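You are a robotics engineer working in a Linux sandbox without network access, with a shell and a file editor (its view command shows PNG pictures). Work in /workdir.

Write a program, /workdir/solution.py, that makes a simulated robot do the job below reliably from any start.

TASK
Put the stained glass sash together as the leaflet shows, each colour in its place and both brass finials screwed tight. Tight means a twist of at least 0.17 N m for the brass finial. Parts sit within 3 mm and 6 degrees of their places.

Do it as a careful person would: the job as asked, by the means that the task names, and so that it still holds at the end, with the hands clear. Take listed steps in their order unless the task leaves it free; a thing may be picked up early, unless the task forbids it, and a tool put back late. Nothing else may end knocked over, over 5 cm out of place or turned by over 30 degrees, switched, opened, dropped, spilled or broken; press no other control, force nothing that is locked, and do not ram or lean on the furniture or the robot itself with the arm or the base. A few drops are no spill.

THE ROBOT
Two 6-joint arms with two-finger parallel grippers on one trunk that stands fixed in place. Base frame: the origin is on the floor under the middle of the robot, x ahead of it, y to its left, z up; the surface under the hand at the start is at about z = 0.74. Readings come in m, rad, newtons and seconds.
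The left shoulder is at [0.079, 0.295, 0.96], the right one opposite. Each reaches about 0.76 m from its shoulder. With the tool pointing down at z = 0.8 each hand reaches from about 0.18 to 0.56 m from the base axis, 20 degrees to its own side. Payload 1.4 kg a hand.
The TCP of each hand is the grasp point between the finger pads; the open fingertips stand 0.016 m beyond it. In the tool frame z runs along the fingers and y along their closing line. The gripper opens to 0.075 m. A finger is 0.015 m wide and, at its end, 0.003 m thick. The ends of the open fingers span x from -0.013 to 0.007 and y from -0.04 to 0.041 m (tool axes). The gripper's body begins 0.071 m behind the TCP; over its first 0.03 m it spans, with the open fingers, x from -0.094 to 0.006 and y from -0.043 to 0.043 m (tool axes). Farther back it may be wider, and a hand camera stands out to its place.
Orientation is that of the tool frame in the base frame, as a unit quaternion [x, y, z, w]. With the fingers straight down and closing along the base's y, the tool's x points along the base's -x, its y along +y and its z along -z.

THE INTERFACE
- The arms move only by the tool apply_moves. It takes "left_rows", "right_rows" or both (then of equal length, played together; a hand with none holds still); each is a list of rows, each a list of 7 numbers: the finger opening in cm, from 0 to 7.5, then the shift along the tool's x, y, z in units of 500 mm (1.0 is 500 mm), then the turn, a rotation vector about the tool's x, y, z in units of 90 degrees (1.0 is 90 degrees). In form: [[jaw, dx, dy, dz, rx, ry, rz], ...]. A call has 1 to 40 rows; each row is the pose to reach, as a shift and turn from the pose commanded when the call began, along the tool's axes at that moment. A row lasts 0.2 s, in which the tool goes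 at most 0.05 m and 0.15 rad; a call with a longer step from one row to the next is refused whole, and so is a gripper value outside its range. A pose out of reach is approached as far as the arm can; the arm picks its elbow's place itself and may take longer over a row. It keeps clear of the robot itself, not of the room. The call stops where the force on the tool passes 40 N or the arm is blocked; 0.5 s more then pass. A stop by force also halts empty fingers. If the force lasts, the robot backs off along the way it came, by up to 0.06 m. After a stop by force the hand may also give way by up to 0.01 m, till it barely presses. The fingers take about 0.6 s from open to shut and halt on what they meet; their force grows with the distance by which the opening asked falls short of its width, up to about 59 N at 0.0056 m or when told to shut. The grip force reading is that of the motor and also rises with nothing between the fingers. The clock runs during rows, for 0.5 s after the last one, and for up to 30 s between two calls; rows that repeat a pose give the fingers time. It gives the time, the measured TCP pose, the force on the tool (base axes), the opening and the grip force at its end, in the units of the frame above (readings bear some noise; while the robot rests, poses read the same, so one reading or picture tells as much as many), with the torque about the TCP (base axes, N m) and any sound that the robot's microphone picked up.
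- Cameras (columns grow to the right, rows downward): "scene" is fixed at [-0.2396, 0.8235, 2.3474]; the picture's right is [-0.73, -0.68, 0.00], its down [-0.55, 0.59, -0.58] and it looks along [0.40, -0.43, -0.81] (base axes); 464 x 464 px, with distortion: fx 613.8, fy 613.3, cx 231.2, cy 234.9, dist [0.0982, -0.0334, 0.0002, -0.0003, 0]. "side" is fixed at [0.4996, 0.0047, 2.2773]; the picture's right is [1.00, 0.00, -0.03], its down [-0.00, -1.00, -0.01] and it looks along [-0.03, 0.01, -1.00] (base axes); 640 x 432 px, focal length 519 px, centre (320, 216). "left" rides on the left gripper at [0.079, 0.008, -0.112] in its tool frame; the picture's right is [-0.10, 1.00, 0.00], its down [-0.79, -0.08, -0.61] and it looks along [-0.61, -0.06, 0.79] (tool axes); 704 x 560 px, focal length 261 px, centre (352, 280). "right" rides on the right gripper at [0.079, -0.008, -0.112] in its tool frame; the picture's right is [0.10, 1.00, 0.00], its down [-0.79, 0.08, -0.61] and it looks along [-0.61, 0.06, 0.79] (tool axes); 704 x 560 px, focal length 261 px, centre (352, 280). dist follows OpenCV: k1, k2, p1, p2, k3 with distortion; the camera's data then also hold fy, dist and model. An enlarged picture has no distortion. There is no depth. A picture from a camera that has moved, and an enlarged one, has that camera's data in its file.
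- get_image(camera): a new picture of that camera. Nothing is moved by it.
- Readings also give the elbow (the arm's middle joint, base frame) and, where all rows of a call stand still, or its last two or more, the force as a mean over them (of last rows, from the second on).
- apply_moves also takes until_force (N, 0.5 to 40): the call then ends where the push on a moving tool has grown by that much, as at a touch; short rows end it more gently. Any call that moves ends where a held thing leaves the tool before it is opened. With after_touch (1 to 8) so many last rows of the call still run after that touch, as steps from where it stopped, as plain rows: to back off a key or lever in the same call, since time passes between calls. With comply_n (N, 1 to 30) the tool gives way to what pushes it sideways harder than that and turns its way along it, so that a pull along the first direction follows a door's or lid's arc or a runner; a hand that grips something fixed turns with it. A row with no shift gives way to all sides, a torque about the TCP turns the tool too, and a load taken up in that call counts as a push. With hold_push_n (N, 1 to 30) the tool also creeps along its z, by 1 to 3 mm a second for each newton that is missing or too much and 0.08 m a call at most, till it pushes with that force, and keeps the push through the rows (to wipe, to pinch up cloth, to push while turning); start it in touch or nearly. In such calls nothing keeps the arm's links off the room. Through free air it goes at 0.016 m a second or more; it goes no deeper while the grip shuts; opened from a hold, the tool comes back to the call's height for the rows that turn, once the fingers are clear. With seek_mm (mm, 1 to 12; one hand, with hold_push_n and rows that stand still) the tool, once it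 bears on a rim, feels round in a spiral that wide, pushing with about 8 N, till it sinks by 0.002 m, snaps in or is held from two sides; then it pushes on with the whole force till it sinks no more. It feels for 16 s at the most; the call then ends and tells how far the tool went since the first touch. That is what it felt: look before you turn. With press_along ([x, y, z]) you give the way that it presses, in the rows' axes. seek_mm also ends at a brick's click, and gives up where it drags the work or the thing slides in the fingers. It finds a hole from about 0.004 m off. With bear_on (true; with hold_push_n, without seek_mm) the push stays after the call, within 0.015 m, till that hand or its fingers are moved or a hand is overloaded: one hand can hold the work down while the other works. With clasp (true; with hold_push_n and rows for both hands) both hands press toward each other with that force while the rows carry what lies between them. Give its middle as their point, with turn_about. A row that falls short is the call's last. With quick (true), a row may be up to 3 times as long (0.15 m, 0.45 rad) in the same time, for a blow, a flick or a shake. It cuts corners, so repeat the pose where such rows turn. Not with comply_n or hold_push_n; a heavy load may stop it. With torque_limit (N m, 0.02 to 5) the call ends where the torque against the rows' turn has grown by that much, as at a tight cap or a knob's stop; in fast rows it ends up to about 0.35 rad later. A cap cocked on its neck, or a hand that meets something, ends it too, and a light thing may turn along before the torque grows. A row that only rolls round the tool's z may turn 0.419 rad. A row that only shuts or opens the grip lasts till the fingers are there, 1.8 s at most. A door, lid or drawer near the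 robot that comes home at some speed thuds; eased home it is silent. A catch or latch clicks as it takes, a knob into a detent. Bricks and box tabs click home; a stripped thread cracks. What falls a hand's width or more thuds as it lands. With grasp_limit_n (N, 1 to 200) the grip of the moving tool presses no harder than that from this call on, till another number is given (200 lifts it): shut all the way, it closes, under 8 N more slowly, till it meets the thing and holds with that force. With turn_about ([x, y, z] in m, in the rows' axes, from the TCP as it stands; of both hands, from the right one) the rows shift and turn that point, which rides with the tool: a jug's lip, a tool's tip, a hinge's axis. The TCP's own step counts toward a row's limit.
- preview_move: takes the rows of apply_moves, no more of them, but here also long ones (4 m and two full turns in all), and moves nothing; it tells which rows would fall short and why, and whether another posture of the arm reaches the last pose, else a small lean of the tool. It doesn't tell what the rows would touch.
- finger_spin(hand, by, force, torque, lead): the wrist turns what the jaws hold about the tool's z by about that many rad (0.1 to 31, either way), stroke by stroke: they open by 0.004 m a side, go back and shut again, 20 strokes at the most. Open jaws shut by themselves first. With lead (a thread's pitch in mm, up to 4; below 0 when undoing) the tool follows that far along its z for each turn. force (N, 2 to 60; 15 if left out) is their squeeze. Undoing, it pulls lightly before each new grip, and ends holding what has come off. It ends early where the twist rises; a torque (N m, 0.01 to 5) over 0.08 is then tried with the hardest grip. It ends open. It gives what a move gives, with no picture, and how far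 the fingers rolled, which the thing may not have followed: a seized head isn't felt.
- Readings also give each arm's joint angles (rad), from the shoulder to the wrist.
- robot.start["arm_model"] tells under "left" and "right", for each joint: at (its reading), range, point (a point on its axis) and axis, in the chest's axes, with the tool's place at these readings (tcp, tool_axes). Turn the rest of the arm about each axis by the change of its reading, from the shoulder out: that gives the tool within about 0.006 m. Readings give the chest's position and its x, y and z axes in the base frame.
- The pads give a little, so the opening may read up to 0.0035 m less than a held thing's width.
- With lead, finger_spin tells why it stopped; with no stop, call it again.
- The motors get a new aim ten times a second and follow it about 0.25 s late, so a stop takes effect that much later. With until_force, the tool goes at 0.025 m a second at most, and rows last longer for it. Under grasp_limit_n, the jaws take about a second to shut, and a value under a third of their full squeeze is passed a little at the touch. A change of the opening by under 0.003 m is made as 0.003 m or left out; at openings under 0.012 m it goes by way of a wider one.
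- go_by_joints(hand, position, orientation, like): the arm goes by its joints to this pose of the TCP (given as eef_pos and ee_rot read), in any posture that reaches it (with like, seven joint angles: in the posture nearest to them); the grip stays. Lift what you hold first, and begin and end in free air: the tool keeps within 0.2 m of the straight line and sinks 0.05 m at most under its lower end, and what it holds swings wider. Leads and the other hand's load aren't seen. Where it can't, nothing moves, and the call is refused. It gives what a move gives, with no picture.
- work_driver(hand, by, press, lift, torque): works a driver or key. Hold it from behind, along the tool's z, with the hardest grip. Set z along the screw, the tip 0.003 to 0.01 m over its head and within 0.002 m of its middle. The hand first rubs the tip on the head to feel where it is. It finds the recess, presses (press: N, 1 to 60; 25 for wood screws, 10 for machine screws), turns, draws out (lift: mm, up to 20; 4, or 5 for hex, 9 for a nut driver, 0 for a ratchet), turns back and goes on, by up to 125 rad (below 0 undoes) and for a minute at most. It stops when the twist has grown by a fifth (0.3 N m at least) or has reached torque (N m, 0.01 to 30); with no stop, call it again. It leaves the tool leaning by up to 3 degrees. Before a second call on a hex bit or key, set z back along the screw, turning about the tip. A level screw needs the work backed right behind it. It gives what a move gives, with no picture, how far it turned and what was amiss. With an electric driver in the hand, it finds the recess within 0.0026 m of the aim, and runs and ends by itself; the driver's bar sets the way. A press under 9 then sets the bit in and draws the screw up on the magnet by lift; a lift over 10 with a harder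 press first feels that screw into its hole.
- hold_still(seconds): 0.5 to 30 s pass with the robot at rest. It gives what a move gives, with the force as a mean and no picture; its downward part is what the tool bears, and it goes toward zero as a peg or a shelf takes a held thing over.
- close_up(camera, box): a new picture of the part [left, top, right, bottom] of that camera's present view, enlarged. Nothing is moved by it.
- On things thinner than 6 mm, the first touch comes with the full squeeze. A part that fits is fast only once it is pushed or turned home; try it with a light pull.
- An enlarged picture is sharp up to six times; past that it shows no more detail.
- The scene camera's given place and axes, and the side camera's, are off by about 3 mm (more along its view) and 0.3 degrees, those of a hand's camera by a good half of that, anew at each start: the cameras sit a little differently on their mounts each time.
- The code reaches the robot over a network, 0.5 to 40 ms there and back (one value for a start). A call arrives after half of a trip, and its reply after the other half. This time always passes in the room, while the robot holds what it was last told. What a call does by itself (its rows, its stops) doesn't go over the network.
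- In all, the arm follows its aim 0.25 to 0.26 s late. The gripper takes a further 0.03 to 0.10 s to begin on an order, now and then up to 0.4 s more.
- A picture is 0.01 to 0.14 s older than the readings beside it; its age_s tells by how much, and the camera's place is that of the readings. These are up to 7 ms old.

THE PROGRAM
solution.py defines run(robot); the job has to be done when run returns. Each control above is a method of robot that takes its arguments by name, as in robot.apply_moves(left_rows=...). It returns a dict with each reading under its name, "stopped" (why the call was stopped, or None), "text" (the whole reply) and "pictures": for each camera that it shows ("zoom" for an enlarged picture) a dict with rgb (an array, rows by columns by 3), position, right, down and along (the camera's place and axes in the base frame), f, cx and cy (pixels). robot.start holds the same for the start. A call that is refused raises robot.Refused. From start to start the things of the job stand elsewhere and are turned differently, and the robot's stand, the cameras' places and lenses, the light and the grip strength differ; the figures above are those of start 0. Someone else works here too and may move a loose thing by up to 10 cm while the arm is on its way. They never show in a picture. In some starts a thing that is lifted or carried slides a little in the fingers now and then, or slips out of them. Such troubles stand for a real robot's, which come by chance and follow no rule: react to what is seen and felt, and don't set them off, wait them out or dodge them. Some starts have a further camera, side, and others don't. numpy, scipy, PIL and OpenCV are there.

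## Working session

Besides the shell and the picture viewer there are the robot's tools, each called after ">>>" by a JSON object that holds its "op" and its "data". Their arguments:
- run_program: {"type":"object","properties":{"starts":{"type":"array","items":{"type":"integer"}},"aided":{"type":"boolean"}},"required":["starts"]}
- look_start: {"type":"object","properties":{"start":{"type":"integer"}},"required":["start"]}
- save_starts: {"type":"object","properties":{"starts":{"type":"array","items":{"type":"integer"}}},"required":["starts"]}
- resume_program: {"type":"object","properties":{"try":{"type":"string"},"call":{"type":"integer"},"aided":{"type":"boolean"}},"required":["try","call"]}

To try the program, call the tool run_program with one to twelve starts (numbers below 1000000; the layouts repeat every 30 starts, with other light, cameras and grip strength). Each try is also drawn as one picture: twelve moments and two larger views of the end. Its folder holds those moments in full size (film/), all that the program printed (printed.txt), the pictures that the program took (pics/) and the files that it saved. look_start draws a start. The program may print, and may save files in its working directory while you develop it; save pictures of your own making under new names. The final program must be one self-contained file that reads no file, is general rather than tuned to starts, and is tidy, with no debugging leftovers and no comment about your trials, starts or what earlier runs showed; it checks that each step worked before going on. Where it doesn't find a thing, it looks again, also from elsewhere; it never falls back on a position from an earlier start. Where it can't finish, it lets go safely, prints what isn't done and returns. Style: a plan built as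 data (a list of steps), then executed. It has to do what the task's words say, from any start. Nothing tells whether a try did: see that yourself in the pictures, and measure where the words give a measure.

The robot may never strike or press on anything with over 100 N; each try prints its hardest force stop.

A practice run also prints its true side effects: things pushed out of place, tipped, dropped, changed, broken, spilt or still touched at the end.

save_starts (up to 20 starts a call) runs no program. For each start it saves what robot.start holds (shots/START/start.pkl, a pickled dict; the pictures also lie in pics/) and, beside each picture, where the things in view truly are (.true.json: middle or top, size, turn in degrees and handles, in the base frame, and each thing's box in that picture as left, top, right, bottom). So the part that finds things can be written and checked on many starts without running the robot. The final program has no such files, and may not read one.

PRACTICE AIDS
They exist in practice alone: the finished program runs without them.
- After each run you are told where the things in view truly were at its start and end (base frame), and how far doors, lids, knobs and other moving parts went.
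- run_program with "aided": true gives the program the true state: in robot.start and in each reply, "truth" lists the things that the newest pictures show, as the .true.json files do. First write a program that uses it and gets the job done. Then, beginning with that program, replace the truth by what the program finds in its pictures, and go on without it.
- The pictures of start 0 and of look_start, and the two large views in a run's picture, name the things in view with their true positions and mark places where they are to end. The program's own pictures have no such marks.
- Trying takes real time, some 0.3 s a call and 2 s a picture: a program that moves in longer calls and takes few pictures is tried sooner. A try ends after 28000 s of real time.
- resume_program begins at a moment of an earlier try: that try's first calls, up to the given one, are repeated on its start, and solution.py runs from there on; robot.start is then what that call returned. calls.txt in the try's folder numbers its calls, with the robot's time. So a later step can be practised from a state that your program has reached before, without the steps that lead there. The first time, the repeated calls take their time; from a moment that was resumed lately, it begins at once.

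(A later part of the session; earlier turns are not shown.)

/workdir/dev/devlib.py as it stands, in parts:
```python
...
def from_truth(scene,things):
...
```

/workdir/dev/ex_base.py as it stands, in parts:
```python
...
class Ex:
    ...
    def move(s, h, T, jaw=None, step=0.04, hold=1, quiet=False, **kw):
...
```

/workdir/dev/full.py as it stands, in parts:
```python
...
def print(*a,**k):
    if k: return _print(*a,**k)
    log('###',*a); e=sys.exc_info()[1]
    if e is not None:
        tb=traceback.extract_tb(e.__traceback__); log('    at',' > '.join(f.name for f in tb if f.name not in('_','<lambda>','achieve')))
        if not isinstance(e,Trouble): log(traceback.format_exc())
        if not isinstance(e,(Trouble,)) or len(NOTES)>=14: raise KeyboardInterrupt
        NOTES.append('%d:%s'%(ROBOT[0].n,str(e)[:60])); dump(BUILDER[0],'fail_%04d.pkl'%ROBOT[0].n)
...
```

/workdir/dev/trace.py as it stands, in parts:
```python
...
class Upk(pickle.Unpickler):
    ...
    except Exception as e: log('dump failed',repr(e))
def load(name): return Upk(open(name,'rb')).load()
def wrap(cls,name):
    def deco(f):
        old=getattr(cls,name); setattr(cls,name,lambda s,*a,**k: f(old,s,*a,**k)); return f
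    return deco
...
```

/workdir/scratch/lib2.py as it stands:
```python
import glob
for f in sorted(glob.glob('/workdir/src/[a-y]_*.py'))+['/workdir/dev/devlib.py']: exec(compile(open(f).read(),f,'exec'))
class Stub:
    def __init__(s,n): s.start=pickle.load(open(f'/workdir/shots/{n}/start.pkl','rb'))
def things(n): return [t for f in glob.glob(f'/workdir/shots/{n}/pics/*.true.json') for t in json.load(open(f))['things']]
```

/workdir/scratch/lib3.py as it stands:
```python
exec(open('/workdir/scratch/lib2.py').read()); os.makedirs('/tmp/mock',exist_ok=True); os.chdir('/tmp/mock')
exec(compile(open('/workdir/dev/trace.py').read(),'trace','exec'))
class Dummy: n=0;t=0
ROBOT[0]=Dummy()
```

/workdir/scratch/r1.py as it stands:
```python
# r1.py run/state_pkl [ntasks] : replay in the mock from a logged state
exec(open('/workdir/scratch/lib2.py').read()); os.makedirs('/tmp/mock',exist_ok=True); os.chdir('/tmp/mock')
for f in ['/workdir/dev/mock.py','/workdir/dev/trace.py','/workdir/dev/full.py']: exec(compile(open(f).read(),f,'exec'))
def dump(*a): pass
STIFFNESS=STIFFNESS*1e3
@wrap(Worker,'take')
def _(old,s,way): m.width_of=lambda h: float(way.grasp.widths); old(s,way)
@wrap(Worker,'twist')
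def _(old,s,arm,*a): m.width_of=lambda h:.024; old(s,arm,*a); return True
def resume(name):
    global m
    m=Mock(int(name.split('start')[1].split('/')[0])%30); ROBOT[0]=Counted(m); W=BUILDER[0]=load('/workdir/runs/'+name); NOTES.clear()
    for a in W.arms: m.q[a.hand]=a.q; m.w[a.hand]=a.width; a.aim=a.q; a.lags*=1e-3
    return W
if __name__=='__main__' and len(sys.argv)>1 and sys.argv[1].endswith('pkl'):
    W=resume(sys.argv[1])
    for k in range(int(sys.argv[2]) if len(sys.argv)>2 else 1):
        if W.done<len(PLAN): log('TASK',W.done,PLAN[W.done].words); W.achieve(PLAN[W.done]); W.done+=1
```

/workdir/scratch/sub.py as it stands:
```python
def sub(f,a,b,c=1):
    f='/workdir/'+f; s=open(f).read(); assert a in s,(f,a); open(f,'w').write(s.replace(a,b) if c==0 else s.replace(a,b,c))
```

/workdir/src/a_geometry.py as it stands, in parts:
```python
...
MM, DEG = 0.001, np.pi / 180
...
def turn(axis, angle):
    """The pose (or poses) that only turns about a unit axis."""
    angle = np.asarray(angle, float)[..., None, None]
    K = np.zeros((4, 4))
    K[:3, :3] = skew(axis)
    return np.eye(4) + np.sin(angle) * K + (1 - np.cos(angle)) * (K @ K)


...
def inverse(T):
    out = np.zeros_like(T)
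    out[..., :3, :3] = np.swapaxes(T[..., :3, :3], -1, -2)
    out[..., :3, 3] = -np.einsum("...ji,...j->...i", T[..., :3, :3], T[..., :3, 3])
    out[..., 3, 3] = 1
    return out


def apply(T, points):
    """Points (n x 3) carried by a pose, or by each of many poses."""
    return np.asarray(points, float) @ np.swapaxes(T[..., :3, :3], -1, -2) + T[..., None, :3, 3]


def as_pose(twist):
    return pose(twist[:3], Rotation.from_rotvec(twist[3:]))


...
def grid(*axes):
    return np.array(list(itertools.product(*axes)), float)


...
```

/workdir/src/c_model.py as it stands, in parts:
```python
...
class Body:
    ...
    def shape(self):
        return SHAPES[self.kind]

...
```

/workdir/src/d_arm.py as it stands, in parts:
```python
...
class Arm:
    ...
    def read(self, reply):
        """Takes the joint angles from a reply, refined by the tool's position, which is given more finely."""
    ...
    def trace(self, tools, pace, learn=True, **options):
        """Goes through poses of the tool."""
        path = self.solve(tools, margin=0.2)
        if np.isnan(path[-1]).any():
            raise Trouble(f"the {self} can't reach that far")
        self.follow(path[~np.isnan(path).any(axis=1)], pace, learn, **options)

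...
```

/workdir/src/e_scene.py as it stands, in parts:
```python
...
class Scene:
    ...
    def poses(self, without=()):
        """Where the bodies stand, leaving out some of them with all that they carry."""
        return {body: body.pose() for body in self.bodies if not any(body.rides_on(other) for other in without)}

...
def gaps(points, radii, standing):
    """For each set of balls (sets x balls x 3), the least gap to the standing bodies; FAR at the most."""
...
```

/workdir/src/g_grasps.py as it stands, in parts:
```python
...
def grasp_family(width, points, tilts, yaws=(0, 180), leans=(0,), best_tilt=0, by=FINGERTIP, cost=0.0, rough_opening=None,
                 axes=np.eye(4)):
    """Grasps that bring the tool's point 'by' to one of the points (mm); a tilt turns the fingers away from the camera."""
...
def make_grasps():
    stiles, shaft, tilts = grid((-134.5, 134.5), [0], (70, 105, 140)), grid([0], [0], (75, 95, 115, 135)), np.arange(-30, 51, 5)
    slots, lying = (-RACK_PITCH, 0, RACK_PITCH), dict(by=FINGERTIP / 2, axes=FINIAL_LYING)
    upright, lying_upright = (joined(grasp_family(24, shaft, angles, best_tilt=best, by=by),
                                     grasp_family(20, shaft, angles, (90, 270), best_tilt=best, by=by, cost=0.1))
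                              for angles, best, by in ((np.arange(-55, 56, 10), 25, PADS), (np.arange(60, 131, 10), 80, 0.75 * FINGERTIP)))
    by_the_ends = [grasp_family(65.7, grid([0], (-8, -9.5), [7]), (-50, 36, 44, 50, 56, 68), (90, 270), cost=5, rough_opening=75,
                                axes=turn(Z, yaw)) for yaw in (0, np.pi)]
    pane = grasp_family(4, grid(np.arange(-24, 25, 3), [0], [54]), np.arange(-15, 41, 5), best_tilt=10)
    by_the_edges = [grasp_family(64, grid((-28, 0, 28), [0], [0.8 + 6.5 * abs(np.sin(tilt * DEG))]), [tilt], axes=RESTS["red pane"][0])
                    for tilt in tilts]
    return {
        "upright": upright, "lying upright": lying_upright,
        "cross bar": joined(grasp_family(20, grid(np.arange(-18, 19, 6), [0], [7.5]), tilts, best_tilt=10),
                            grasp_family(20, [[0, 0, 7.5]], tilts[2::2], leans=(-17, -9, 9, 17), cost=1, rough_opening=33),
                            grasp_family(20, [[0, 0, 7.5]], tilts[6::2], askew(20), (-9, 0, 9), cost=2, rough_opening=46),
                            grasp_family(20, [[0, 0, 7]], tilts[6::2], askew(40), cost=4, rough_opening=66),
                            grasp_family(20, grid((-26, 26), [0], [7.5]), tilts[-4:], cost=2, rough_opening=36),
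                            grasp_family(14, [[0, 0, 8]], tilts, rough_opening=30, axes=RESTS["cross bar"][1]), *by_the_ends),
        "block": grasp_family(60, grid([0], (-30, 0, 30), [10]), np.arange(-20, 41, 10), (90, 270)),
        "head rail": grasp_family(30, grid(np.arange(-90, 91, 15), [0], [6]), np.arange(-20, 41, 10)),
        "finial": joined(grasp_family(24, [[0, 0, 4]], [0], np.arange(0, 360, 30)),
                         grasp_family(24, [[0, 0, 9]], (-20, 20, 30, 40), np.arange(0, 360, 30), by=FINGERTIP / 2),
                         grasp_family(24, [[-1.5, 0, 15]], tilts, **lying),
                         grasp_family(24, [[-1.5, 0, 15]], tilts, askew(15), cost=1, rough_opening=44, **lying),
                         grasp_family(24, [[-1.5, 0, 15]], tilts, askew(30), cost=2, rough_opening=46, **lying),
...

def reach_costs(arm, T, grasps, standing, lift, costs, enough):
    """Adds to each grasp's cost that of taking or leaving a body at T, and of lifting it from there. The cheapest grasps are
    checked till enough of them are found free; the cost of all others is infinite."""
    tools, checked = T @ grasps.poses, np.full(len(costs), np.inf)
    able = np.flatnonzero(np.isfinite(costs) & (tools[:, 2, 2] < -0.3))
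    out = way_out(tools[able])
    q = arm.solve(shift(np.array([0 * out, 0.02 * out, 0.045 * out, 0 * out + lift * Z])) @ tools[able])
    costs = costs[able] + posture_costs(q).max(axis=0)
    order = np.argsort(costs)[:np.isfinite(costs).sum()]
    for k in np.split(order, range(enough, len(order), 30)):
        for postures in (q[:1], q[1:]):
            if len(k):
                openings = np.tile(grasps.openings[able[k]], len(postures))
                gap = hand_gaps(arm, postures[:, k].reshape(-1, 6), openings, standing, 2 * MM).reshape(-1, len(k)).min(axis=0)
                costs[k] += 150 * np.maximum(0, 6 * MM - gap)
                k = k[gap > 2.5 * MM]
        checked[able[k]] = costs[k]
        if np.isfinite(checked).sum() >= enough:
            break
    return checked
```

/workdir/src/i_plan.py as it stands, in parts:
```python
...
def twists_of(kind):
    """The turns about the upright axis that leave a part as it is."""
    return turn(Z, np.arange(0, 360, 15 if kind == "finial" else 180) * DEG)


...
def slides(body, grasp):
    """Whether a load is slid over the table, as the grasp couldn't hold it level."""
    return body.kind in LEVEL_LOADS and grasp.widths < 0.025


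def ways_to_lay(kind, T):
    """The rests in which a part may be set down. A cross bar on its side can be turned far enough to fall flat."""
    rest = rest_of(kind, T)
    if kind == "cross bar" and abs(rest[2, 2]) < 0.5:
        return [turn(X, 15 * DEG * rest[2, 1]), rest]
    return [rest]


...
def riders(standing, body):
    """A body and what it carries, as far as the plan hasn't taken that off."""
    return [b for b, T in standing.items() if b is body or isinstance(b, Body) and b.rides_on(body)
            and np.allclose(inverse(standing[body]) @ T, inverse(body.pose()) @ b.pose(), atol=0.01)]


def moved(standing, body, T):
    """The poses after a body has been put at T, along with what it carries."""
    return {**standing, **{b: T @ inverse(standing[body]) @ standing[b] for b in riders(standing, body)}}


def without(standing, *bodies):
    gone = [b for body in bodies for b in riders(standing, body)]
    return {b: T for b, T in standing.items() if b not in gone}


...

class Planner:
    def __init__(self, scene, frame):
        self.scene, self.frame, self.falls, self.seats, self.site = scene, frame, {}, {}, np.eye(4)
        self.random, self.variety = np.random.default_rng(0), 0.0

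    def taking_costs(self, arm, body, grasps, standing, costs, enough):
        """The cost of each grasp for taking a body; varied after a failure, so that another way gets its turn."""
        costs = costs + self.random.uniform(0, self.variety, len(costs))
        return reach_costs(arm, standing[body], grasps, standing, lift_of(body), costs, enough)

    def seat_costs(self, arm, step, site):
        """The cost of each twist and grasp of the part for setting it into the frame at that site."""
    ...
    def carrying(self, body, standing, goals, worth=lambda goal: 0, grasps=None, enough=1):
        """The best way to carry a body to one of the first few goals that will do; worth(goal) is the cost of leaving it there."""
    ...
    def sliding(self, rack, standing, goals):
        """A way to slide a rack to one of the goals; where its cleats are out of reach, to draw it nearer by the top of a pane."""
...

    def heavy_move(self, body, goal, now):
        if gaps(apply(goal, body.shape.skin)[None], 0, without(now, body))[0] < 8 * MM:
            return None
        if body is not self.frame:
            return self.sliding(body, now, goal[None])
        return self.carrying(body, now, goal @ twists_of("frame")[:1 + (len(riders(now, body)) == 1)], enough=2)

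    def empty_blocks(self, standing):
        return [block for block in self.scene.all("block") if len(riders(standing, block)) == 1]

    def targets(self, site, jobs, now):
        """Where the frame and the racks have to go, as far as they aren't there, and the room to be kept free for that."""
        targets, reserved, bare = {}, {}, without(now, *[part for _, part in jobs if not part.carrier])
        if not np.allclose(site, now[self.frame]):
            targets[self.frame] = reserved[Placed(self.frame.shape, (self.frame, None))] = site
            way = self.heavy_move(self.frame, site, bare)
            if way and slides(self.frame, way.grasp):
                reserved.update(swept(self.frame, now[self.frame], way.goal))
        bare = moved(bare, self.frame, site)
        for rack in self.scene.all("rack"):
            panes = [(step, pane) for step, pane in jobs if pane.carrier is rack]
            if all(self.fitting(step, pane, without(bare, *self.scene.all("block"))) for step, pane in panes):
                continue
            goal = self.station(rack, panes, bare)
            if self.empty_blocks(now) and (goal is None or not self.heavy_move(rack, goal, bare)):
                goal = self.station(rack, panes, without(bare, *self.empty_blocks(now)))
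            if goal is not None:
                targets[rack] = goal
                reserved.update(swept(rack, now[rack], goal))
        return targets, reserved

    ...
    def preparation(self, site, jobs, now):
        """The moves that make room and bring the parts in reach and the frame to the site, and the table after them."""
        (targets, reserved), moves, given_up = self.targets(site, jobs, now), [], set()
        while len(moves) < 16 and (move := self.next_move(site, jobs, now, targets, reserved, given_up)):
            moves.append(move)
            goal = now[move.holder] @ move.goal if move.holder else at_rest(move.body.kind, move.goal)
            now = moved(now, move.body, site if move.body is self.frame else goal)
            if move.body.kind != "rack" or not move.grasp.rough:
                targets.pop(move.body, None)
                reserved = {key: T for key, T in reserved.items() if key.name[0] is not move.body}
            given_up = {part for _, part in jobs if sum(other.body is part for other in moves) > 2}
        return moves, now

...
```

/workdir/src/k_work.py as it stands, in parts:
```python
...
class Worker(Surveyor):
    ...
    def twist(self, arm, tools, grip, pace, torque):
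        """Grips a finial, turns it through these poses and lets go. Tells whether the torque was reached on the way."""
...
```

```bash
cd /workdir; cat > /tmp/e5.py <<'EOF'
exec(open('/workdir/scratch/sub.py').read())
# grasps
sub('src/g_grasps.py','grid([0], (-8, -9.5), [7]), (-50, 36, 44, 50, 56, 68), (90, 270)','[[0, -8, 7], [0, -8.5, 10]], (-50, -36, 36, 44, 50, 52, 54, 68), (90, 270)')
sub('src/g_grasps.py','grasp_family(20, grid((-26, 26), [0], [7.5]), tilts[-4:], cost=2, rough_opening=36),','grasp_family(20, grid((-26, 26), [0], [9]), (-35, -25, 35, 45, 50, 53), cost=2, rough_opening=36),')
s=open('/workdir/src/g_grasps.py').read(); a=s.index('\n\ndef reach_costs'); body=s[a:]; open('/workdir/src/g_grasps.py','w').write(s[:a])
body=body.strip('\n').replace('def reach_costs(arm,','def reach_costs(self, arm,').replace('k = k[gap > 2.5 * MM]','k = k[gap > (2.5 - 1.5 * self.variety) * MM]')
body='\n'.join('    '+l if l else l for l in body.split('\n'))
sub('src/i_plan.py',' reach_costs(',' self.reach_costs(',0)
sub('src/i_plan.py','    def taking_costs(self',body+'\n\n    def taking_costs(self')
sub('src/i_plan.py','''class Planner:
''','''class Planner:
    """Its variety is raised after a failure: other ways then get their turn, and narrower gaps will do."""

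''')
sub('src/i_plan.py','''        """The cost of each grasp for taking a body; varied after a failure, so that another way gets its turn."""
''','')
# staged frame moves
sub('src/i_plan.py','''    def heavy_move(self, body, goal, now):
        if gaps(apply(goal, body.shape.skin)[None], 0, without(now, body))[0] < 8 * MM:
            return None
        if body is not self.frame:
            return self.sliding(body, now, goal[None])
        return self.carrying(body, now, goal @ twists_of("frame")[:1 + (len(riders(now, body)) == 1)], enough=2)
''','''    def heavy_move(self, body, goal, now):
        """A way to bring a rack or the frame to its goal, or part of the way where no one grasp will do."""
        def clear(goals):
            return goals[gaps(apply(goals, body.shape.skin), 0, without(now, body)) > 8 * MM]

        if not len(clear(goal[None])):
            return None
        if body is not self.frame:
            return self.sliding(body, now, goal[None])
        goals = goal @ twists_of("frame")[:1 + (len(riders(now, body)) == 1)]
        way = min(map(as_twist, inverse(now[body]) @ goals), key=lambda twist: abs(twist[5]))
        stages = now[body] @ [as_pose(way * np.repeat(shares, 3)) for shares in grid((0.7, 0.5, 0.3), (0.5, 0, 1))]
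        return self.carrying(body, now, goals, enough=2) or np.linalg.norm(way[:3]) > 0.15 and self.carrying(body, now, clear(stages))
''')
sub('src/i_plan.py','''            if way and slides(self.frame, way.grasp):
''','''            if way and (slides(self.frame, way.grasp) or not arrives(way, site)):
''')
sub('src/i_plan.py','''            now = moved(now, move.body, site if move.body is self.frame else goal)
            if move.body.kind != "rack" or not move.grasp.rough:
''','''            now = moved(now, move.body, site if arrives(move, site) and move.body is self.frame else goal)
            if move.body is self.frame and not arrives(move, site):
                targets, reserved = self.targets(site, jobs, now)
            elif move.body.kind != "rack" or not move.grasp.rough:
''')
sub('src/i_plan.py','''def ways_to_lay(''','''def arrives(move, site):
    return np.allclose(move.goal[:3, 3], site[:3, 3])


def ways_to_lay(''')
EOF
python /tmp/e5.py; tail -12 src/g_grasps.py; grep -n "reach_costs" src/*.py scratch/p[68].py dev/trace.py | cut -c1-120; export OMP_NUM_THREADS=1; (python scratch/r1.py 025_start130/state_0039.pkl 2 | grep -E "site|CARRY|###|TASK" | cut -c1-150 >/tmp/o1 &  python scratch/r1.py 025_start135/state_0408.pkl 2| grep -E "site|CARRY|###|TASK"| cut -c1-150 > /tmp/o2;  python scratch/r1.py 025_start123/state_0369.pkl 1| grep -E "site|CARRY|###|TASK"| cut -c1-150 >> /tmp/o2; wait); cat /tmp/o1 /tmp/o2
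```

```text
        "hooked pane": grasp_family(16, grid([0], slots, [56]), (0, 10), leans=(-30, -22, -14, 14, 22, 30), rough_opening=34),
        **{name + " pane": pane for name in GLASS}, **{f"lying {name} pane": joined(*by_the_edges) for name in GLASS}}


GRASPS = make_grasps()
FINIAL_GRASP = GRASPS["finial"].poses[0]


def posture_costs(q):
    """Grows near the ends of the joints; infinite for postures out of reach."""
    tight = np.maximum(0, [0.75 - q[..., 2], 4 * (q[..., 3] - 1.42), np.abs(q[..., 5]) - 1.75])
    return np.nan_to_num(2 * tight.sum(axis=0), nan=np.inf, posinf=np.inf)
src/i_plan.py:126:    def reach_costs(self, arm, T, grasps, standing, lift, costs, enough):
src/i_plan.py:149:        return self.reach_costs(arm, standing[body], grasps, standing, lift_of(body), costs, enough)
src/i_plan.py:213:                total = self.reach_costs(arm, goals[k], grasps, after, 0.02, costs, 6) if reach[k] els
src/i_plan.py:267:                total = self.reach_costs(arm, after[part], grasps, after, 0.04, costs, 1)
scratch/p8.py:14:            c=reach_costs(arm,after[p],G,after,.04,G.costs,200); o.append(sorted(set(np.degrees(np.arcc
[0 0s w0] TASK 1 bring the frame and the parts in reach
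[0 0s w9] site (37,2,90) bad 0.01 4s croL~ croR heaR racR fraL fraL
[0 0s w9] CARRY cross bar to (42,42,-245)
[13 0s w15] site (37,2,90) bad 0.01 4s croR heaR racR fraL fraL
[13 0s w15] CARRY cross bar to (46,-28,-27)
[27 0s w15] CARRY head rail to (50,-54,-169)
[41 0s w17] CARRY rack to (54,-37,-242)
[54 0s w18] CARRY frame to (47,1,-254)
[68 0s w25] CARRY frame to (37,2,90)
[81 0s w25] TASK 2 set in the upright at -43.7 mm
[0 0s w0] TASK 8 set in the cross bar at 0 mm
[0 0s w0] ### Couldn't set in the cross bar at 0 mm yet: operands could not be broadcast together with shapes (520,) (2,496) .
    costs = self.seat_costs(arm, step, site)
[0 0s w0] TASK 9 set in the cross bar at 87.4 mm
[0 0s w0] ### Couldn't set in the cross bar at 87.4 mm yet: operands could not be broadcast together with shapes (520,) (2,496) .
    costs = self.seat_costs(arm, step, site)Traceback (most recent call last):
  File "/workdir/src/l_main.py", line 158, in achieve
    task.action(self, *task.arguments)
    ~~~~~~~~~~~^^^^^^^^^^^^^^^^^^^^^^^
  File "/workdir/src/l_main.py", line 52, in install
    way = self.fetch(step)
  File "/workdir/src/l_main.py", line 38, in fetch
    way = next(filter(None, (self.planner.fitting(step, part, standing) for part in parts)), None)
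  File "/workdir/src/l_main.py", line 38, in <genexpr>
    way = next(filter(None, (self.planner.fitting(step, part, standing) for part in parts)), None)
                             ~~~~~~~~~~~~~~~~~~~~^^^^^^^^^^^^^^^^^^^^^^
  File "/workdir/src/i_plan.py", line 175, in fitting
    costs = self.seat_costs(arm, step, site)
  File "/workdir/src/i_plan.py", line 163, in seat_costs
    costs = grasps.costs + liking.get(step.kind, 0) + 80 * self.falls[step]
            ~~~~~~~~~~~~~~~~~~~~~~~~~~~~~~~~~~~~~~~~^~~~~~~~~~~~~~~~~~~~~~~
ValueError: operands could not be broadcast together with shapes (520,) (2,496) 

During handling of the above exception, another exception occurred:

Traceback (most recent call last):
  File "/workdir/scratch/r1.py", line 18, in <module>
    if W.done<len(PLAN): log('TASK',W.done,PLAN[W.done].words); W.achieve(PLAN[W.done]); W.done+=1
                                                                ~~~~~~~~~^^^^^^^^^^^^^^
  File "/workdir/src/l_main.py", line 162, in achieve
    print(f"Couldn't {task.words} yet: {trouble}.")
    ~~~~~^^^^^^^^^^^^^^^^^^^^^^^^^^^^^^^^^^^^^^^^^^
  File "/workdir/dev/full.py", line 9, in print
    if not isinstance(e,(Trouble,)) or len(NOTES)>=14: raise KeyboardInterrupt
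                                                       ^^^^^^^^^^^^^^^^^^^^^^^
KeyboardInterrupt
Traceback (most recent call last):
  File "/workdir/src/l_main.py", line 158, in achieve
    task.action(self, *task.arguments)
    ~~~~~~~~~~~^^^^^^^^^^^^^^^^^^^^^^^
  File "/workdir/src/l_main.py", line 52, in install
    way = self.fetch(step)
  File "/workdir/src/l_main.py", line 38, in fetch
    way = next(filter(None, (self.planner.fitting(step, part, standing) for part in parts)), None)
  File "/workdir/src/l_main.py", line 38, in <genexpr>
    way = next(filter(None, (self.planner.fitting(step, part, standing) for part in parts)), None)
                             ~~~~~~~~~~~~~~~~~~~~^^^^^^^^^^^^^^^^^^^^^^
  File "/workdir/src/i_plan.py", line 175, in fitting
    costs = self.seat_costs(arm, step, site)
  File "/workdir/src/i_plan.py", line 163, in seat_costs
    costs = grasps.costs + liking.get(step.kind, 0) + 80 * self.falls[step]
            ~~~~~~~~~~~~~~~~~~~~~~~~~~~~~~~~~~~~~~~~^~~~~~~~~~~~~~~~~~~~~~~
ValueError: operands could not be broadcast together with shapes (520,) (2,496) 

During handling of the above exception, another exception occurred:

Traceback (most recent call last):
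  File "/workdir/scratch/r1.py", line 18, in <module>
    if W.done<len(PLAN): log('TASK',W.done,PLAN[W.done].words); W.achieve(PLAN[W.done]); W.done+=1
                                                                ~~~~~~~~~^^^^^^^^^^^^^^
  File "/workdir/src/l_main.py", line 162, in achieve
    print(f"Couldn't {task.words} yet: {trouble}.")
    ~~~~~^^^^^^^^^^^^^^^^^^^^^^^^^^^^^^^^^^^^^^^^^^
  File "/workdir/dev/full.py", line 9, in print
    if not isinstance(e,(Trouble,)) or len(NOTES)>=14: raise KeyboardInterrupt
                                                       ^^^^^^^^^^^^^^^^^^^^^^^
KeyboardInterrupt
```

```bash
cd /workdir; python - <<'EOF'
exec(open('/workdir/scratch/sub.py').read())
sub('dev/trace.py',"def load(name): return Upk(open(name,'rb')).load()","def load(name):\n    o=Upk(open(name,'rb')).load()\n    if hasattr(o,'planner'): o.planner.falls={}; o.planner.seats={}\n    return o")
EOF
export OMP_NUM_THREADS=1; (python scratch/r1.py 025_start135/state_0408.pkl 2 2>&1| grep -E "site|CARRY|###|TASK"| cut -c1-150 > /tmp/o1 & python scratch/r1.py 025_start123/state_0369.pkl 1 2>&1| grep -E "site|CARRY|###|TASK"| cut -c1-150 > /tmp/o2; wait); cat /tmp/o1 /tmp/o2
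python - <<'EOF'
exec(open('/workdir/scratch/lib3.py').read())
L=[];G={}
for n in range(30):
    sc=Scene(Stub(n)); from_truth(sc,things(n)); st={b:T for b,T in sc.poses().items() if not b.carrier}
    L.append([(b.kind,T) for b,T in st.items()])
    for b,T in st.items():
        p=apply(T,b.shape.skin); d=min(cdist(p[:,:2],apply(U,o.shape.skin)[:,:2]).min() for o,U in st.items() if o is not b); G.setdefault(b.kind,[]).append(d)
for k,v in G.items(): print(k,np.percentile(v,[0,10,50,90])*1000)
print([t['name'] for t in things(0) if 'leaf' in t['name']])
EOF
cat scratch/leaf.py | head -20
```

```text
[0 0s w0] TASK 8 set in the cross bar at 0 mm
[27 0s w4] TASK 9 set in the cross bar at 87.4 mm
[27 0s w8] site (38,-8,89) bad 1 0s 
[27 0s w9] site (37,-8,90) bad 1 1s fraR
[27 0s w10] site (37,-1,90) bad 1 1s fraR
[27 0s w11] site (37,-4,90) bad 1 1s fraR
[27 0s w13] site (36,-0,-260) bad 1 1s fraR
[27 0s w14] site (37,-3,80) bad 1 1s fraL
[27 0s w15] site (34,-1,90) bad 1 1s fraL
[27 0s w16] site (37,-6,90) bad 1 1s fraR
[27 0s w16] site (38,-8,89) bad 1 0s 
[27 0s w17] site (38,-8,89) bad 1 0s 
[27 0s w18] site (37,-1,90) bad 1 1s fraR
[27 0s w19] site (37,-4,90) bad 1 1s fraR
[27 0s w20] site (36,-0,-260) bad 1 1s fraR
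[27 0s w21] site (37,-3,80) bad 1 1s fraL
[27 0s w22] site (34,-1,90) bad 1 1s fraL
[27 0s w23] site (37,-6,90) bad 1 1s fraR
[27 0s w24] site (38,-8,89) bad 1 0s 
[27 0s w24] site (38,-8,89) bad 1 0s 
[27 0s w25] site (37,-1,90) bad 1 1s fraR
[27 0s w26] site (37,-4,90) bad 1 1s fraR
[27 0s w27] site (36,-0,-260) bad 1 1s fraR
[27 0s w28] site (37,-3,80) bad 1 1s fraL
[27 0s w30] site (34,-1,90) bad 1 1s fraL
[27 0s w31] site (37,-6,90) bad 1 1s fraR
[27 0s w31] ### Couldn't set in the cross bar at 87.4 mm yet: no hand can bring a cross bar to its seat.
[27 0s w31] site (38,-8,89) bad 1 0s 
[27 0s w32] site (38,-8,89) bad 1 0s 
[27 0s w33] site (37,-1,90) bad 1 1s fraL
[27 0s w34] site (37,-4,90) bad 1 1s fraR
[27 0s w35] site (36,-0,-260) bad 1 1s fraR
[27 0s w36] site (37,-3,80) bad 1 1s fraL
[27 0s w37] site (34,-1,90) bad 1 1s fraR
[27 0s w38] site (37,-6,90) bad 1 1s fraR
[27 0s w39] site (38,-8,89) bad 1 0s 
[27 0s w39] site (38,-8,89) bad 1 0s 
[27 0s w40] site (37,-1,90) bad 1 1s fraR
[27 0s w41] site (37,-4,90) bad 1 1s fraL
[27 0s w42] site (36,-0,-260) bad 1 1s fraR
[27 0s w44] site (37,-3,80) bad 1 1s fraL
[27 0s w45] site (34,-1,90) bad 1 1s fraL
[27 0s w46] site (37,-6,90) bad 1 1s fraL
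[27 0s w46] site (38,-8,89) bad 1 0s 
[27 0s w47] site (38,-8,89) bad 1 0s 
[27 0s w48] site (37,-1,90) bad 1 1s fraL
[27 0s w49] site (37,-4,90) bad 1 1s fraR
[27 0s w50] site (36,-0,-260) bad 1 1s fraR
[27 0s w51] site (37,-3,80) bad 1 1s fraL
[27 0s w52] site (34,-1,90) bad 1 1s fraL
[27 0s w53] site (37,-6,90) bad 1 1s fraR
[27 0s w53] ### Couldn't set in the cross bar at 87.4 mm yet: no hand can bring a cross bar to its seat.
[27 0s w54] site (38,-8,89) bad 1 0s 
[27 0s w54] site (38,-8,89) bad 1 0s 
[27 0s w55] site (37,-1,90) bad 1 1s fraR
[27 0s w56] site (37,-4,90) bad 1 1s fraR
[27 0s w57] site (36,-0,-260) bad 1 1s fraR
[27 0s w58] site (37,-3,80) bad 1 1s fraL
[27 0s w59] site (34,-1,90) bad 1 1s fraR
[27 0s w61] site (37,-6,90) bad 1 1s fraL
[27 0s w61] site (38,-8,89) bad 1 0s 
[27 0s w61] site (38,-8,89) bad 1 0s 
[27 0s w62] site (37,-1,90) bad 1 1s fraL
[27 0s w64] site (37,-4,90) bad 1 1s fraR
[27 0s w65] site (36,-0,-260) bad 1 1s fraR
[27 0s w66] site (37,-3,80) bad 1 1s fraL
[27 0s w67] site (34,-1,90) bad 1 1s fraL
[27 0s w68] site (37,-6,90) bad 1 1s fraR
[27 0s w68] site (38,-8,89) bad 1 0s 
[27 0s w69] site (38,-8,89) bad 1 0s 
[27 0s w70] site (37,-1,90) bad 1 1s fraR
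[27 0s w71] site (37,-4,90) bad 1 1s fraL
[27 0s w72] site (36,-0,-260) bad 1 1s fraR
[27 0s w73] site (37,-3,80) bad 1 1s fraL
[27 0s w74] site (34,-1,90) bad 1 1s fraR
[27 0s w75] site (37,-6,90) bad 1 1s fraL
[27 0s w75] ### Couldn't set in the cross bar at 87.4 mm yet: no hand can bring a cross bar to its seat.
[27 0s w76] site (38,-8,89) bad 1 0s 
[27 0s w76] site (38,-8,89) bad 1 0s 
[27 0s w77] site (37,-1,90) bad 1 1s fraR
[27 0s w78] site (37,-4,90) bad 1 1s fraL
[27 0s w79] site (36,-0,-260) bad 1 1s fraR
[27 0s w80] site (37,-3,80) bad 1 1s fraR
[27 0s w82] site (34,-1,90) bad 1 1s fraL
[27 0s w83] site (37,-6,90) bad 1 1s fraL
[27 0s w83] site (38,-8,89) bad 1 0s 
[27 0s w83] site (38,-8,89) bad 1 0s 
[27 0s w85] site (37,-1,90) bad 1 1s fraL
[27 0s w85] site (37,-4,90) bad 1 1s fraL
[27 0s w87] site (36,-0,-260) bad 1 1s fraL
[27 0s w88] site (37,-3,80) bad 1 1s fraR
[27 0s w89] site (34,-1,90) bad 1 1s fraR
[27 0s w90] site (37,-6,90) bad 1 1s fraR
[27 0s w90] site (38,-8,89) bad 1 0s 
[27 0s w90] site (38,-8,89) bad 1 0s 
[27 0s w91] site (37,-1,90) bad 1 1s fraR
[27 0s w92] site (37,-4,90) bad 1 1s fraL
[27 0s w93] site (36,-0,-260) bad 1 1s fraR
[27 0s w94] site (37,-3,80) bad 1 1s fraL
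[27 0s w96] site (34,-1,90) bad 1 1s fraR
[27 0s w97] site (37,-6,90) bad 1 1s fraL
[27 0s w97] ### Couldn't set in the cross bar at 87.4 mm yet: no hand can bring a cross bar to its seat.
[27 0s w97] site (38,-8,89) bad 1 0s 
[27 0s w97] site (38,-8,89) bad 1 0s 
[27 0s w98] site (37,-1,90) bad 1 1s fraR
[27 0s w99] site (37,-4,90) bad 1 1s fraR
[27 0s w100] site (36,-0,-260) bad 1 1s fraR
[27 0s w102] site (37,-3,80) bad 1 1s fraL
[27 0s w103] site (34,-1,90) bad 1 1s fraL
[27 0s w104] site (37,-6,90) bad 1 1s fraL
[27 0s w104] site (38,-8,89) bad 1 0s 
[27 0s w104] site (38,-8,89) bad 1 0s 
[27 0s w106] site (37,-1,90) bad 1 1s fraR
[27 0s w107] site (37,-4,90) bad 1 1s fraR
[27 0s w108] site (36,-0,-260) bad 1 1s fraR
[27 0s w109] site (37,-3,80) bad 1 1s fraL
[27 0s w110] site (34,-1,90) bad 1 1s fraL
[27 0s w111] site (37,-6,90) bad 1 1s fraL
[27 0s w111] site (38,-8,89) bad 1 0s 
[27 0s w112] site (38,-8,89) bad 1 0s 
[27 0s w113] site (37,-1,90) bad 1 1s fraL
[27 0s w114] site (37,-4,90) bad 1 1s fraR
[27 0s w115] site (36,-0,-260) bad 1 1s fraR
[27 0s w116] site (37,-3,80) bad 1 1s fraL
[27 0s w117] site (34,-1,90) bad 1 1s fraR
[27 0s w118] site (37,-6,90) bad 1 1s fraR
[27 0s w118] ### Couldn't set in the cross bar at 87.4 mm yet: no hand can bring a cross bar to its seat.
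[27 0s w118] site (38,-8,89) bad 1 0s 
[27 0s w119] site (38,-8,89) bad 1 0s 
[27 0s w120] site (37,-1,90) bad 1 1s fraR
[27 0s w121] site (37,-4,90) bad 1 1s fraR
[27 0s w122] site (36,-0,-260) bad 1 1s fraR
[27 0s w123] site (37,-3,80) bad 1 1s fraL
[27 0s w124] site (34,-1,90) bad 1 1s fraL
[27 0s w125] site (37,-6,90) bad 1 1s fraL
[27 0s w126] site (38,-8,89) bad 1 0s 
[27 0s w126] site (38,-8,89) bad 1 0s 
[27 0s w127] site (37,-1,90) bad 1 1s fraL
[27 0s w128] site (37,-4,90) bad 1 1s fraR
[27 0s w129] site (36,-0,-260) bad 1 1s fraR
[27 0s w130] site (37,-3,80) bad 1 1s fraR
[27 0s w131] site (34,-1,90) bad 1 1s fraR
[27 0s w133] site (37,-6,90) bad 1 1s fraL
[27 0s w133] site (38,-8,89) bad 1 0s 
[27 0s w133] site (38,-8,89) bad 1 0s 
[27 0s w134] site (37,-1,90) bad 1 1s fraL
[27 0s w135] site (37,-4,90) bad 1 1s fraL
[27 0s w137] site (36,-0,-260) bad 1 1s fraR
[27 0s w138] site (37,-3,80) bad 1 1s fraR
[27 0s w139] site (34,-1,90) bad 1 1s fraL
[27 0s w140] site (37,-6,90) bad 1 1s fraR
[27 0s w140] ### Couldn't set in the cross bar at 87.4 mm yet: no hand can bring a cross bar to its seat.
[27 0s w140] site (38,-8,89) bad 1 0s 
[27 0s w141] site (38,-8,89) bad 1 0s 
[27 0s w142] site (37,-1,90) bad 1 1s fraL
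[27 0s w143] site (37,-4,90) bad 1 1s fraR
[27 0s w144] site (36,-0,-260) bad 1 1s fraR
[27 0s w145] site (37,-3,80) bad 1 1s fraR
[27 0s w146] site (34,-1,90) bad 1 1s fraR
[27 0s w147] site (37,-6,90) bad 1 1s fraR
[27 0s w148] site (38,-8,89) bad 1 0s 
[27 0s w148] site (38,-8,89) bad 1 0s 
[27 0s w149] site (37,-1,90) bad 1 1s fraR
[27 0s w150] site (37,-4,90) bad 1 1s fraR
[27 0s w151] site (36,-0,-260) bad 1 1s fraR
[27 0s w152] site (37,-3,80) bad 1 1s fraR
[27 0s w153] site (34,-1,90) bad 1 1s fraL
[27 0s w154] site (37,-6,90) bad 1 1s fraL
[27 0s w155] site (38,-8,89) bad 1 0s 
[27 0s w155] site (38,-8,89) bad 1 0s 
[27 0s w156] site (37,-1,90) bad 1 1s fraR
[27 0s w157] site (37,-4,90) bad 1 1s fraR
[27 0s w158] site (36,-0,-260) bad 1 1s fraR
[27 0s w159] site (37,-3,80) bad 1 1s fraL
[27 0s w160] site (34,-1,90) bad 1 1s fraR
[27 0s w161] site (37,-6,90) bad 1 1s fraL
[27 0s w161] ### Couldn't set in the cross bar at 87.4 mm yet: no hand can bring a cross bar to its seat.
[27 0s w162] site (38,-8,89) bad 1 0s 
[27 0s w162] site (38,-8,89) bad 1 0s 
[27 0s w163] site (37,-1,90) bad 1 1s fraR
[27 0s w164] site (37,-4,90) bad 1 1s fraR
[27 0s w166] site (36,-0,-260) bad 1 1s fraR
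[27 0s w167] site (37,-3,80) bad 1 1s fraL
[27 0s w168] site (34,-1,90) bad 1 1s fraL
[27 0s w168] site (37,-6,90) bad 1 1s fraR
[27 0s w169] site (38,-8,89) bad 1 0s 
[27 0s w169] site (38,-8,89) bad 1 0s 
[27 0s w170] site (37,-1,90) bad 1 1s fraL
[27 0s w171] site (37,-4,90) bad 1 1s fraR
[27 0s w172] site (36,-0,-260) bad 1 1s fraR
[27 0s w173] site (37,-3,80) bad 1 1s fraL
[27 0s w175] site (34,-1,90) bad 1 1s fraL
[27 0s w176] site (37,-6,90) bad 1 1s fraR
[27 0s w176] site (38,-8,89) bad 1 0s 
[27 0s w177] site (38,-8,89) bad 1 0s 
[27 0s w178] site (37,-1,90) bad 1 1s fraR
[27 0s w179] site (37,-4,90) bad 1 1s fraR
[27 0s w180] site (36,-0,-260) bad 1 1s fraR
[27 0s w181] site (37,-3,80) bad 1 1s fraL
[27 0s w182] site (34,-1,90) bad 1 1s fraL
[27 0s w183] site (37,-6,90) bad 1 1s fraL
[27 0s w183] ### Couldn't set in the cross bar at 87.4 mm yet: no hand can bring a cross bar to its seat.
[27 0s w183] site (38,-8,89) bad 1 0s 
[27 0s w184] site (38,-8,89) bad 1 0s 
[27 0s w185] site (37,-1,90) bad 1 1s fraR
[27 0s w186] site (37,-4,90) bad 1 1s fraL
[27 0s w187] site (36,-0,-260) bad 1 1s fraR
[27 0s w188] site (37,-3,80) bad 1 1s fraL
[27 0s w189] site (34,-1,90) bad 1 1s fraR
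[27 0s w190] site (37,-6,90) bad 1 1s fraL
[27 0s w191] site (38,-8,89) bad 1 0s 
[27 0s w191] site (38,-8,89) bad 1 0s 
[27 0s w192] site (37,-1,90) bad 1 1s fraR
[27 0s w193] site (37,-4,90) bad 1 1s fraR
[27 0s w194] site (36,-0,-260) bad 1 1s fraR
[27 0s w195] site (37,-3,80) bad 1 1s fraR
[27 0s w196] site (34,-1,90) bad 1 1s fraR
[27 0s w197] site (37,-6,90) bad 1 1s fraL
[27 0s w198] site (38,-8,89) bad 1 0s 
[27 0s w198] site (38,-8,89) bad 1 0s 
[27 0s w199] site (37,-1,90) bad 1 1s fraR
[27 0s w200] site (37,-4,90) bad 1 1s fraR
[27 0s w201] site (36,-0,-260) bad 1 1s fraR
[27 0s w202] site (37,-3,80) bad 1 1s fraL
[27 0s w204] site (34,-1,90) bad 1 1s fraL
[27 0s w205] site (37,-6,90) bad 1 1s fraR
[27 0s w205] ### Couldn't set in the cross bar at 87.4 mm yet: no hand can bring a cross bar to its seat.
[27 0s w205] site (38,-8,89) bad 1 0s 
[27 0s w206] site (38,-8,89) bad 1 0s 
[27 0s w207] site (37,-1,90) bad 1 1s fraR
[27 0s w208] site (37,-4,90) bad 1 1s fraR
[27 0s w209] site (36,-0,-260) bad 1 1s fraR
[27 0s w210] site (37,-3,80) bad 1 1s fraL
[27 0s w211] site (34,-1,90) bad 1 1s fraL
[27 0s w212] site (37,-6,90) bad 1 1s fraR
[27 0s w212] site (38,-8,89) bad 1 0s 
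[27 0s w213] site (38,-8,89) bad 1 0s 
[27 0s w214] site (37,-1,90) bad 1 1s fraR
[27 0s w215] site (37,-4,90) bad 1 1s fraL
[27 0s w216] site (36,-0,-260) bad 1 1s fraR
[27 0s w217] site (37,-3,80) bad 1 1s fraR
[27 0s w218] site (34,-1,90) bad 1 1s fraL
[27 0s w219] site (37,-6,90) bad 1 1s fraR
[27 0s w220] site (38,-8,89) bad 1 0s 
[27 0s w220] site (38,-8,89) bad 1 0s 
[27 0s w221] site (37,-1,90) bad 1 1s fraL
[27 0s w222] site (37,-4,90) bad 1 1s fraL
[27 0s w223] site (36,-0,-260) bad 1 1s fraL
[27 0s w224] site (37,-3,80) bad 1 1s fraL
[27 0s w225] site (34,-1,90) bad 1 1s fraL
[27 0s w226] site (37,-6,90) bad 1 1s fraL
[27 0s w226] ### Couldn't set in the cross bar at 87.4 mm yet: no hand can bring a cross bar to its seat.
[27 0s w227] site (38,-8,89) bad 1 0s 
[27 0s w227] site (38,-8,89) bad 1 0s 
[27 0s w228] site (37,-1,90) bad 1 1s fraR
[27 0s w229] site (37,-4,90) bad 1 1s fraR
[27 0s w231] site (36,-0,-260) bad 1 1s fraR
[27 0s w232] site (37,-3,80) bad 1 1s fraL
[27 0s w233] site (34,-1,90) bad 1 1s fraL
[27 0s w234] site (37,-6,90) bad 1 1s fraR
[27 0s w234] site (38,-8,89) bad 1 0s 
[27 0s w235] site (38,-8,89) bad 1 0s 
[27 0s w236] site (37,-1,90) bad 1 1s fraL
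[27 0s w237] site (37,-4,90) bad 1 1s fraR
[27 0s w238] site (36,-0,-260) bad 1 1s fraR
[27 0s w239] site (37,-3,80) bad 1 1s fraL
[27 0s w240] site (34,-1,90) bad 1 1s fraR
[27 0s w241] site (37,-6,90) bad 1 1s fraR
[27 0s w242] site (38,-8,89) bad 1 0s 
[27 0s w242] site (38,-8,89) bad 1 0s 
[27 0s w243] site (37,-1,90) bad 1 1s fraR
[27 0s w244] site (37,-4,90) bad 1 1s fraL
[27 0s w245] site (36,-0,-260) bad 1 1s fraR
[27 0s w247] site (37,-3,80) bad 1 1s fraR
[27 0s w248] site (34,-1,90) bad 1 1s fraL
[27 0s w249] site (37,-6,90) bad 1 1s fraL
[27 0s w249] ### Couldn't set in the cross bar at 87.4 mm yet: no hand can bring a cross bar to its seat.
[27 0s w249] site (38,-8,89) bad 1 0s 
[27 0s w249] site (38,-8,89) bad 1 0s 
[27 0s w251] site (37,-1,90) bad 1 1s fraL
[27 0s w252] site (37,-4,90) bad 1 1s fraL
[27 0s w253] site (36,-0,-260) bad 1 1s fraR
[27 0s w254] site (37,-3,80) bad 1 1s fraL
[27 0s w255] site (34,-1,90) bad 1 1s fraL
[27 0s w256] site (37,-6,90) bad 1 1s fraL
[27 0s w256] site (38,-8,89) bad 1 0s 
[27 0s w256] site (38,-8,89) bad 1 0s 
[27 0s w258] site (37,-1,90) bad 1 1s fraL
[27 0s w259] site (37,-4,90) bad 1 1s fraR
[27 0s w260] site (36,-0,-260) bad 1 1s fraR
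[27 0s w261] site (37,-3,80) bad 1 1s fraR
[27 0s w262] site (34,-1,90) bad 1 1s fraL
[27 0s w263] site (37,-6,90) bad 1 1s fraR
[27 0s w263] site (38,-8,89) bad 1 0s 
[27 0s w264] site (38,-8,89) bad 1 0s 
[27 0s w265] site (37,-1,90) bad 1 1s fraR
[27 0s w266] site (37,-4,90) bad 1 1s fraR
[27 0s w267] site (36,-0,-260) bad 1 1s fraR
[27 0s w268] site (37,-3,80) bad 1 1s fraR
[27 0s w269] site (34,-1,90) bad 1 1s fraL
[27 0s w270] site (37,-6,90) bad 1 1s fraL
[27 0s w270] ### Couldn't set in the cross bar at 87.4 mm yet: no hand can bring a cross bar to its seat.
[0 0s w0] TASK 9 set in the cross bar at 87.4 mm
[0 0s w4] site (37,2,89) bad 0 0s croL~
[0 0s w4] CARRY cross bar to (48,14,70)
[14 0s w7] site (37,2,89) bad 0 0s 
frame [17.93 20.57 40.45 65.31]
rack [16.61 21.35 37.35 65.88]
cross bar [17.93 25.7  47.01 80.49]
head rail [22.02 28.61 35.71 57.51]
finial [18.97 25.64 42.09 91.92]
block [16.61 22.54 41.38 88.21]
[]
import cv2,numpy as np,pickle
ims=[]
for s in range(30):
    st=pickle.load(open(f'shots/{s}/start.pkl','rb')); best=None
    p=st['pictures']['side']; im=p['rgb']
    hsv=cv2.cvtColor(im,cv2.COLOR_RGB2HSV)
    R=np.column_stack([p['right'],p['down'],p['along']])
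    xs,ys=np.meshgrid(np.linspace(1.05,.62,150),np.linspace(0.05,-.7,260),indexing='ij')
    P=np.dstack([xs,ys,.74+np.clip(xs-.7,0,1)*1.0]); Q=(P-p['position'])@R
    uv=(Q[...,:2]/Q[...,2:]*p['f']+[p['cx'],p['cy']]).astype(np.float32)
    o=cv2.remap(im,uv[...,0],uv[...,1],cv2.INTER_CUBIC)[...,::-1].copy(); cv2.putText(o,str(s),(2,14),0,.5,(0,255,255),1); ims.append(o)
cv2.imwrite('scratch/a.png',cv2.resize(np.vstack([np.hstack(ims[i:i+5]) for i in range(0,30,5)]),None,fx=1.4,fy=1.4,interpolation=cv2.INTER_CUBIC))
```

```bash
cd /workdir; export OMP_NUM_THREADS=1; python scratch/g2.py 025_start135/fail_0440.pkl "cross bar" .714 -.057 | cut -c1-170 | sed -n '6,10p'
```

```text
right hand offsets [ 10.28  -2.97 -12.04 -23.45 -20.74  -3.98]
  margin 1 IK [ 6 10 14  6] all 6 free 0 square 0
       [ -0.  21.  21.  95.  95. -48.] tilt 54 rough [ 0.14  9.68 30.    4.62] [0.44 1.45 0.55 0.26 1.95 0.29] own 30 self 2.9
       [ -0.  20.  18.  95.  95. -48.] tilt 54 rough [-2.86  7.99 28.4   4.61] [0.44 1.47 0.54 0.27 1.95 0.29] own 30 self 2.2
       [ -0.  23.  17.  85.  85. -57.] tilt 68 rough [-39.49 -22.91  -2.19 -31.49] [ 0.46  1.33  1.03 -0.34  2.03  0.21] own 30 self 4.0
```

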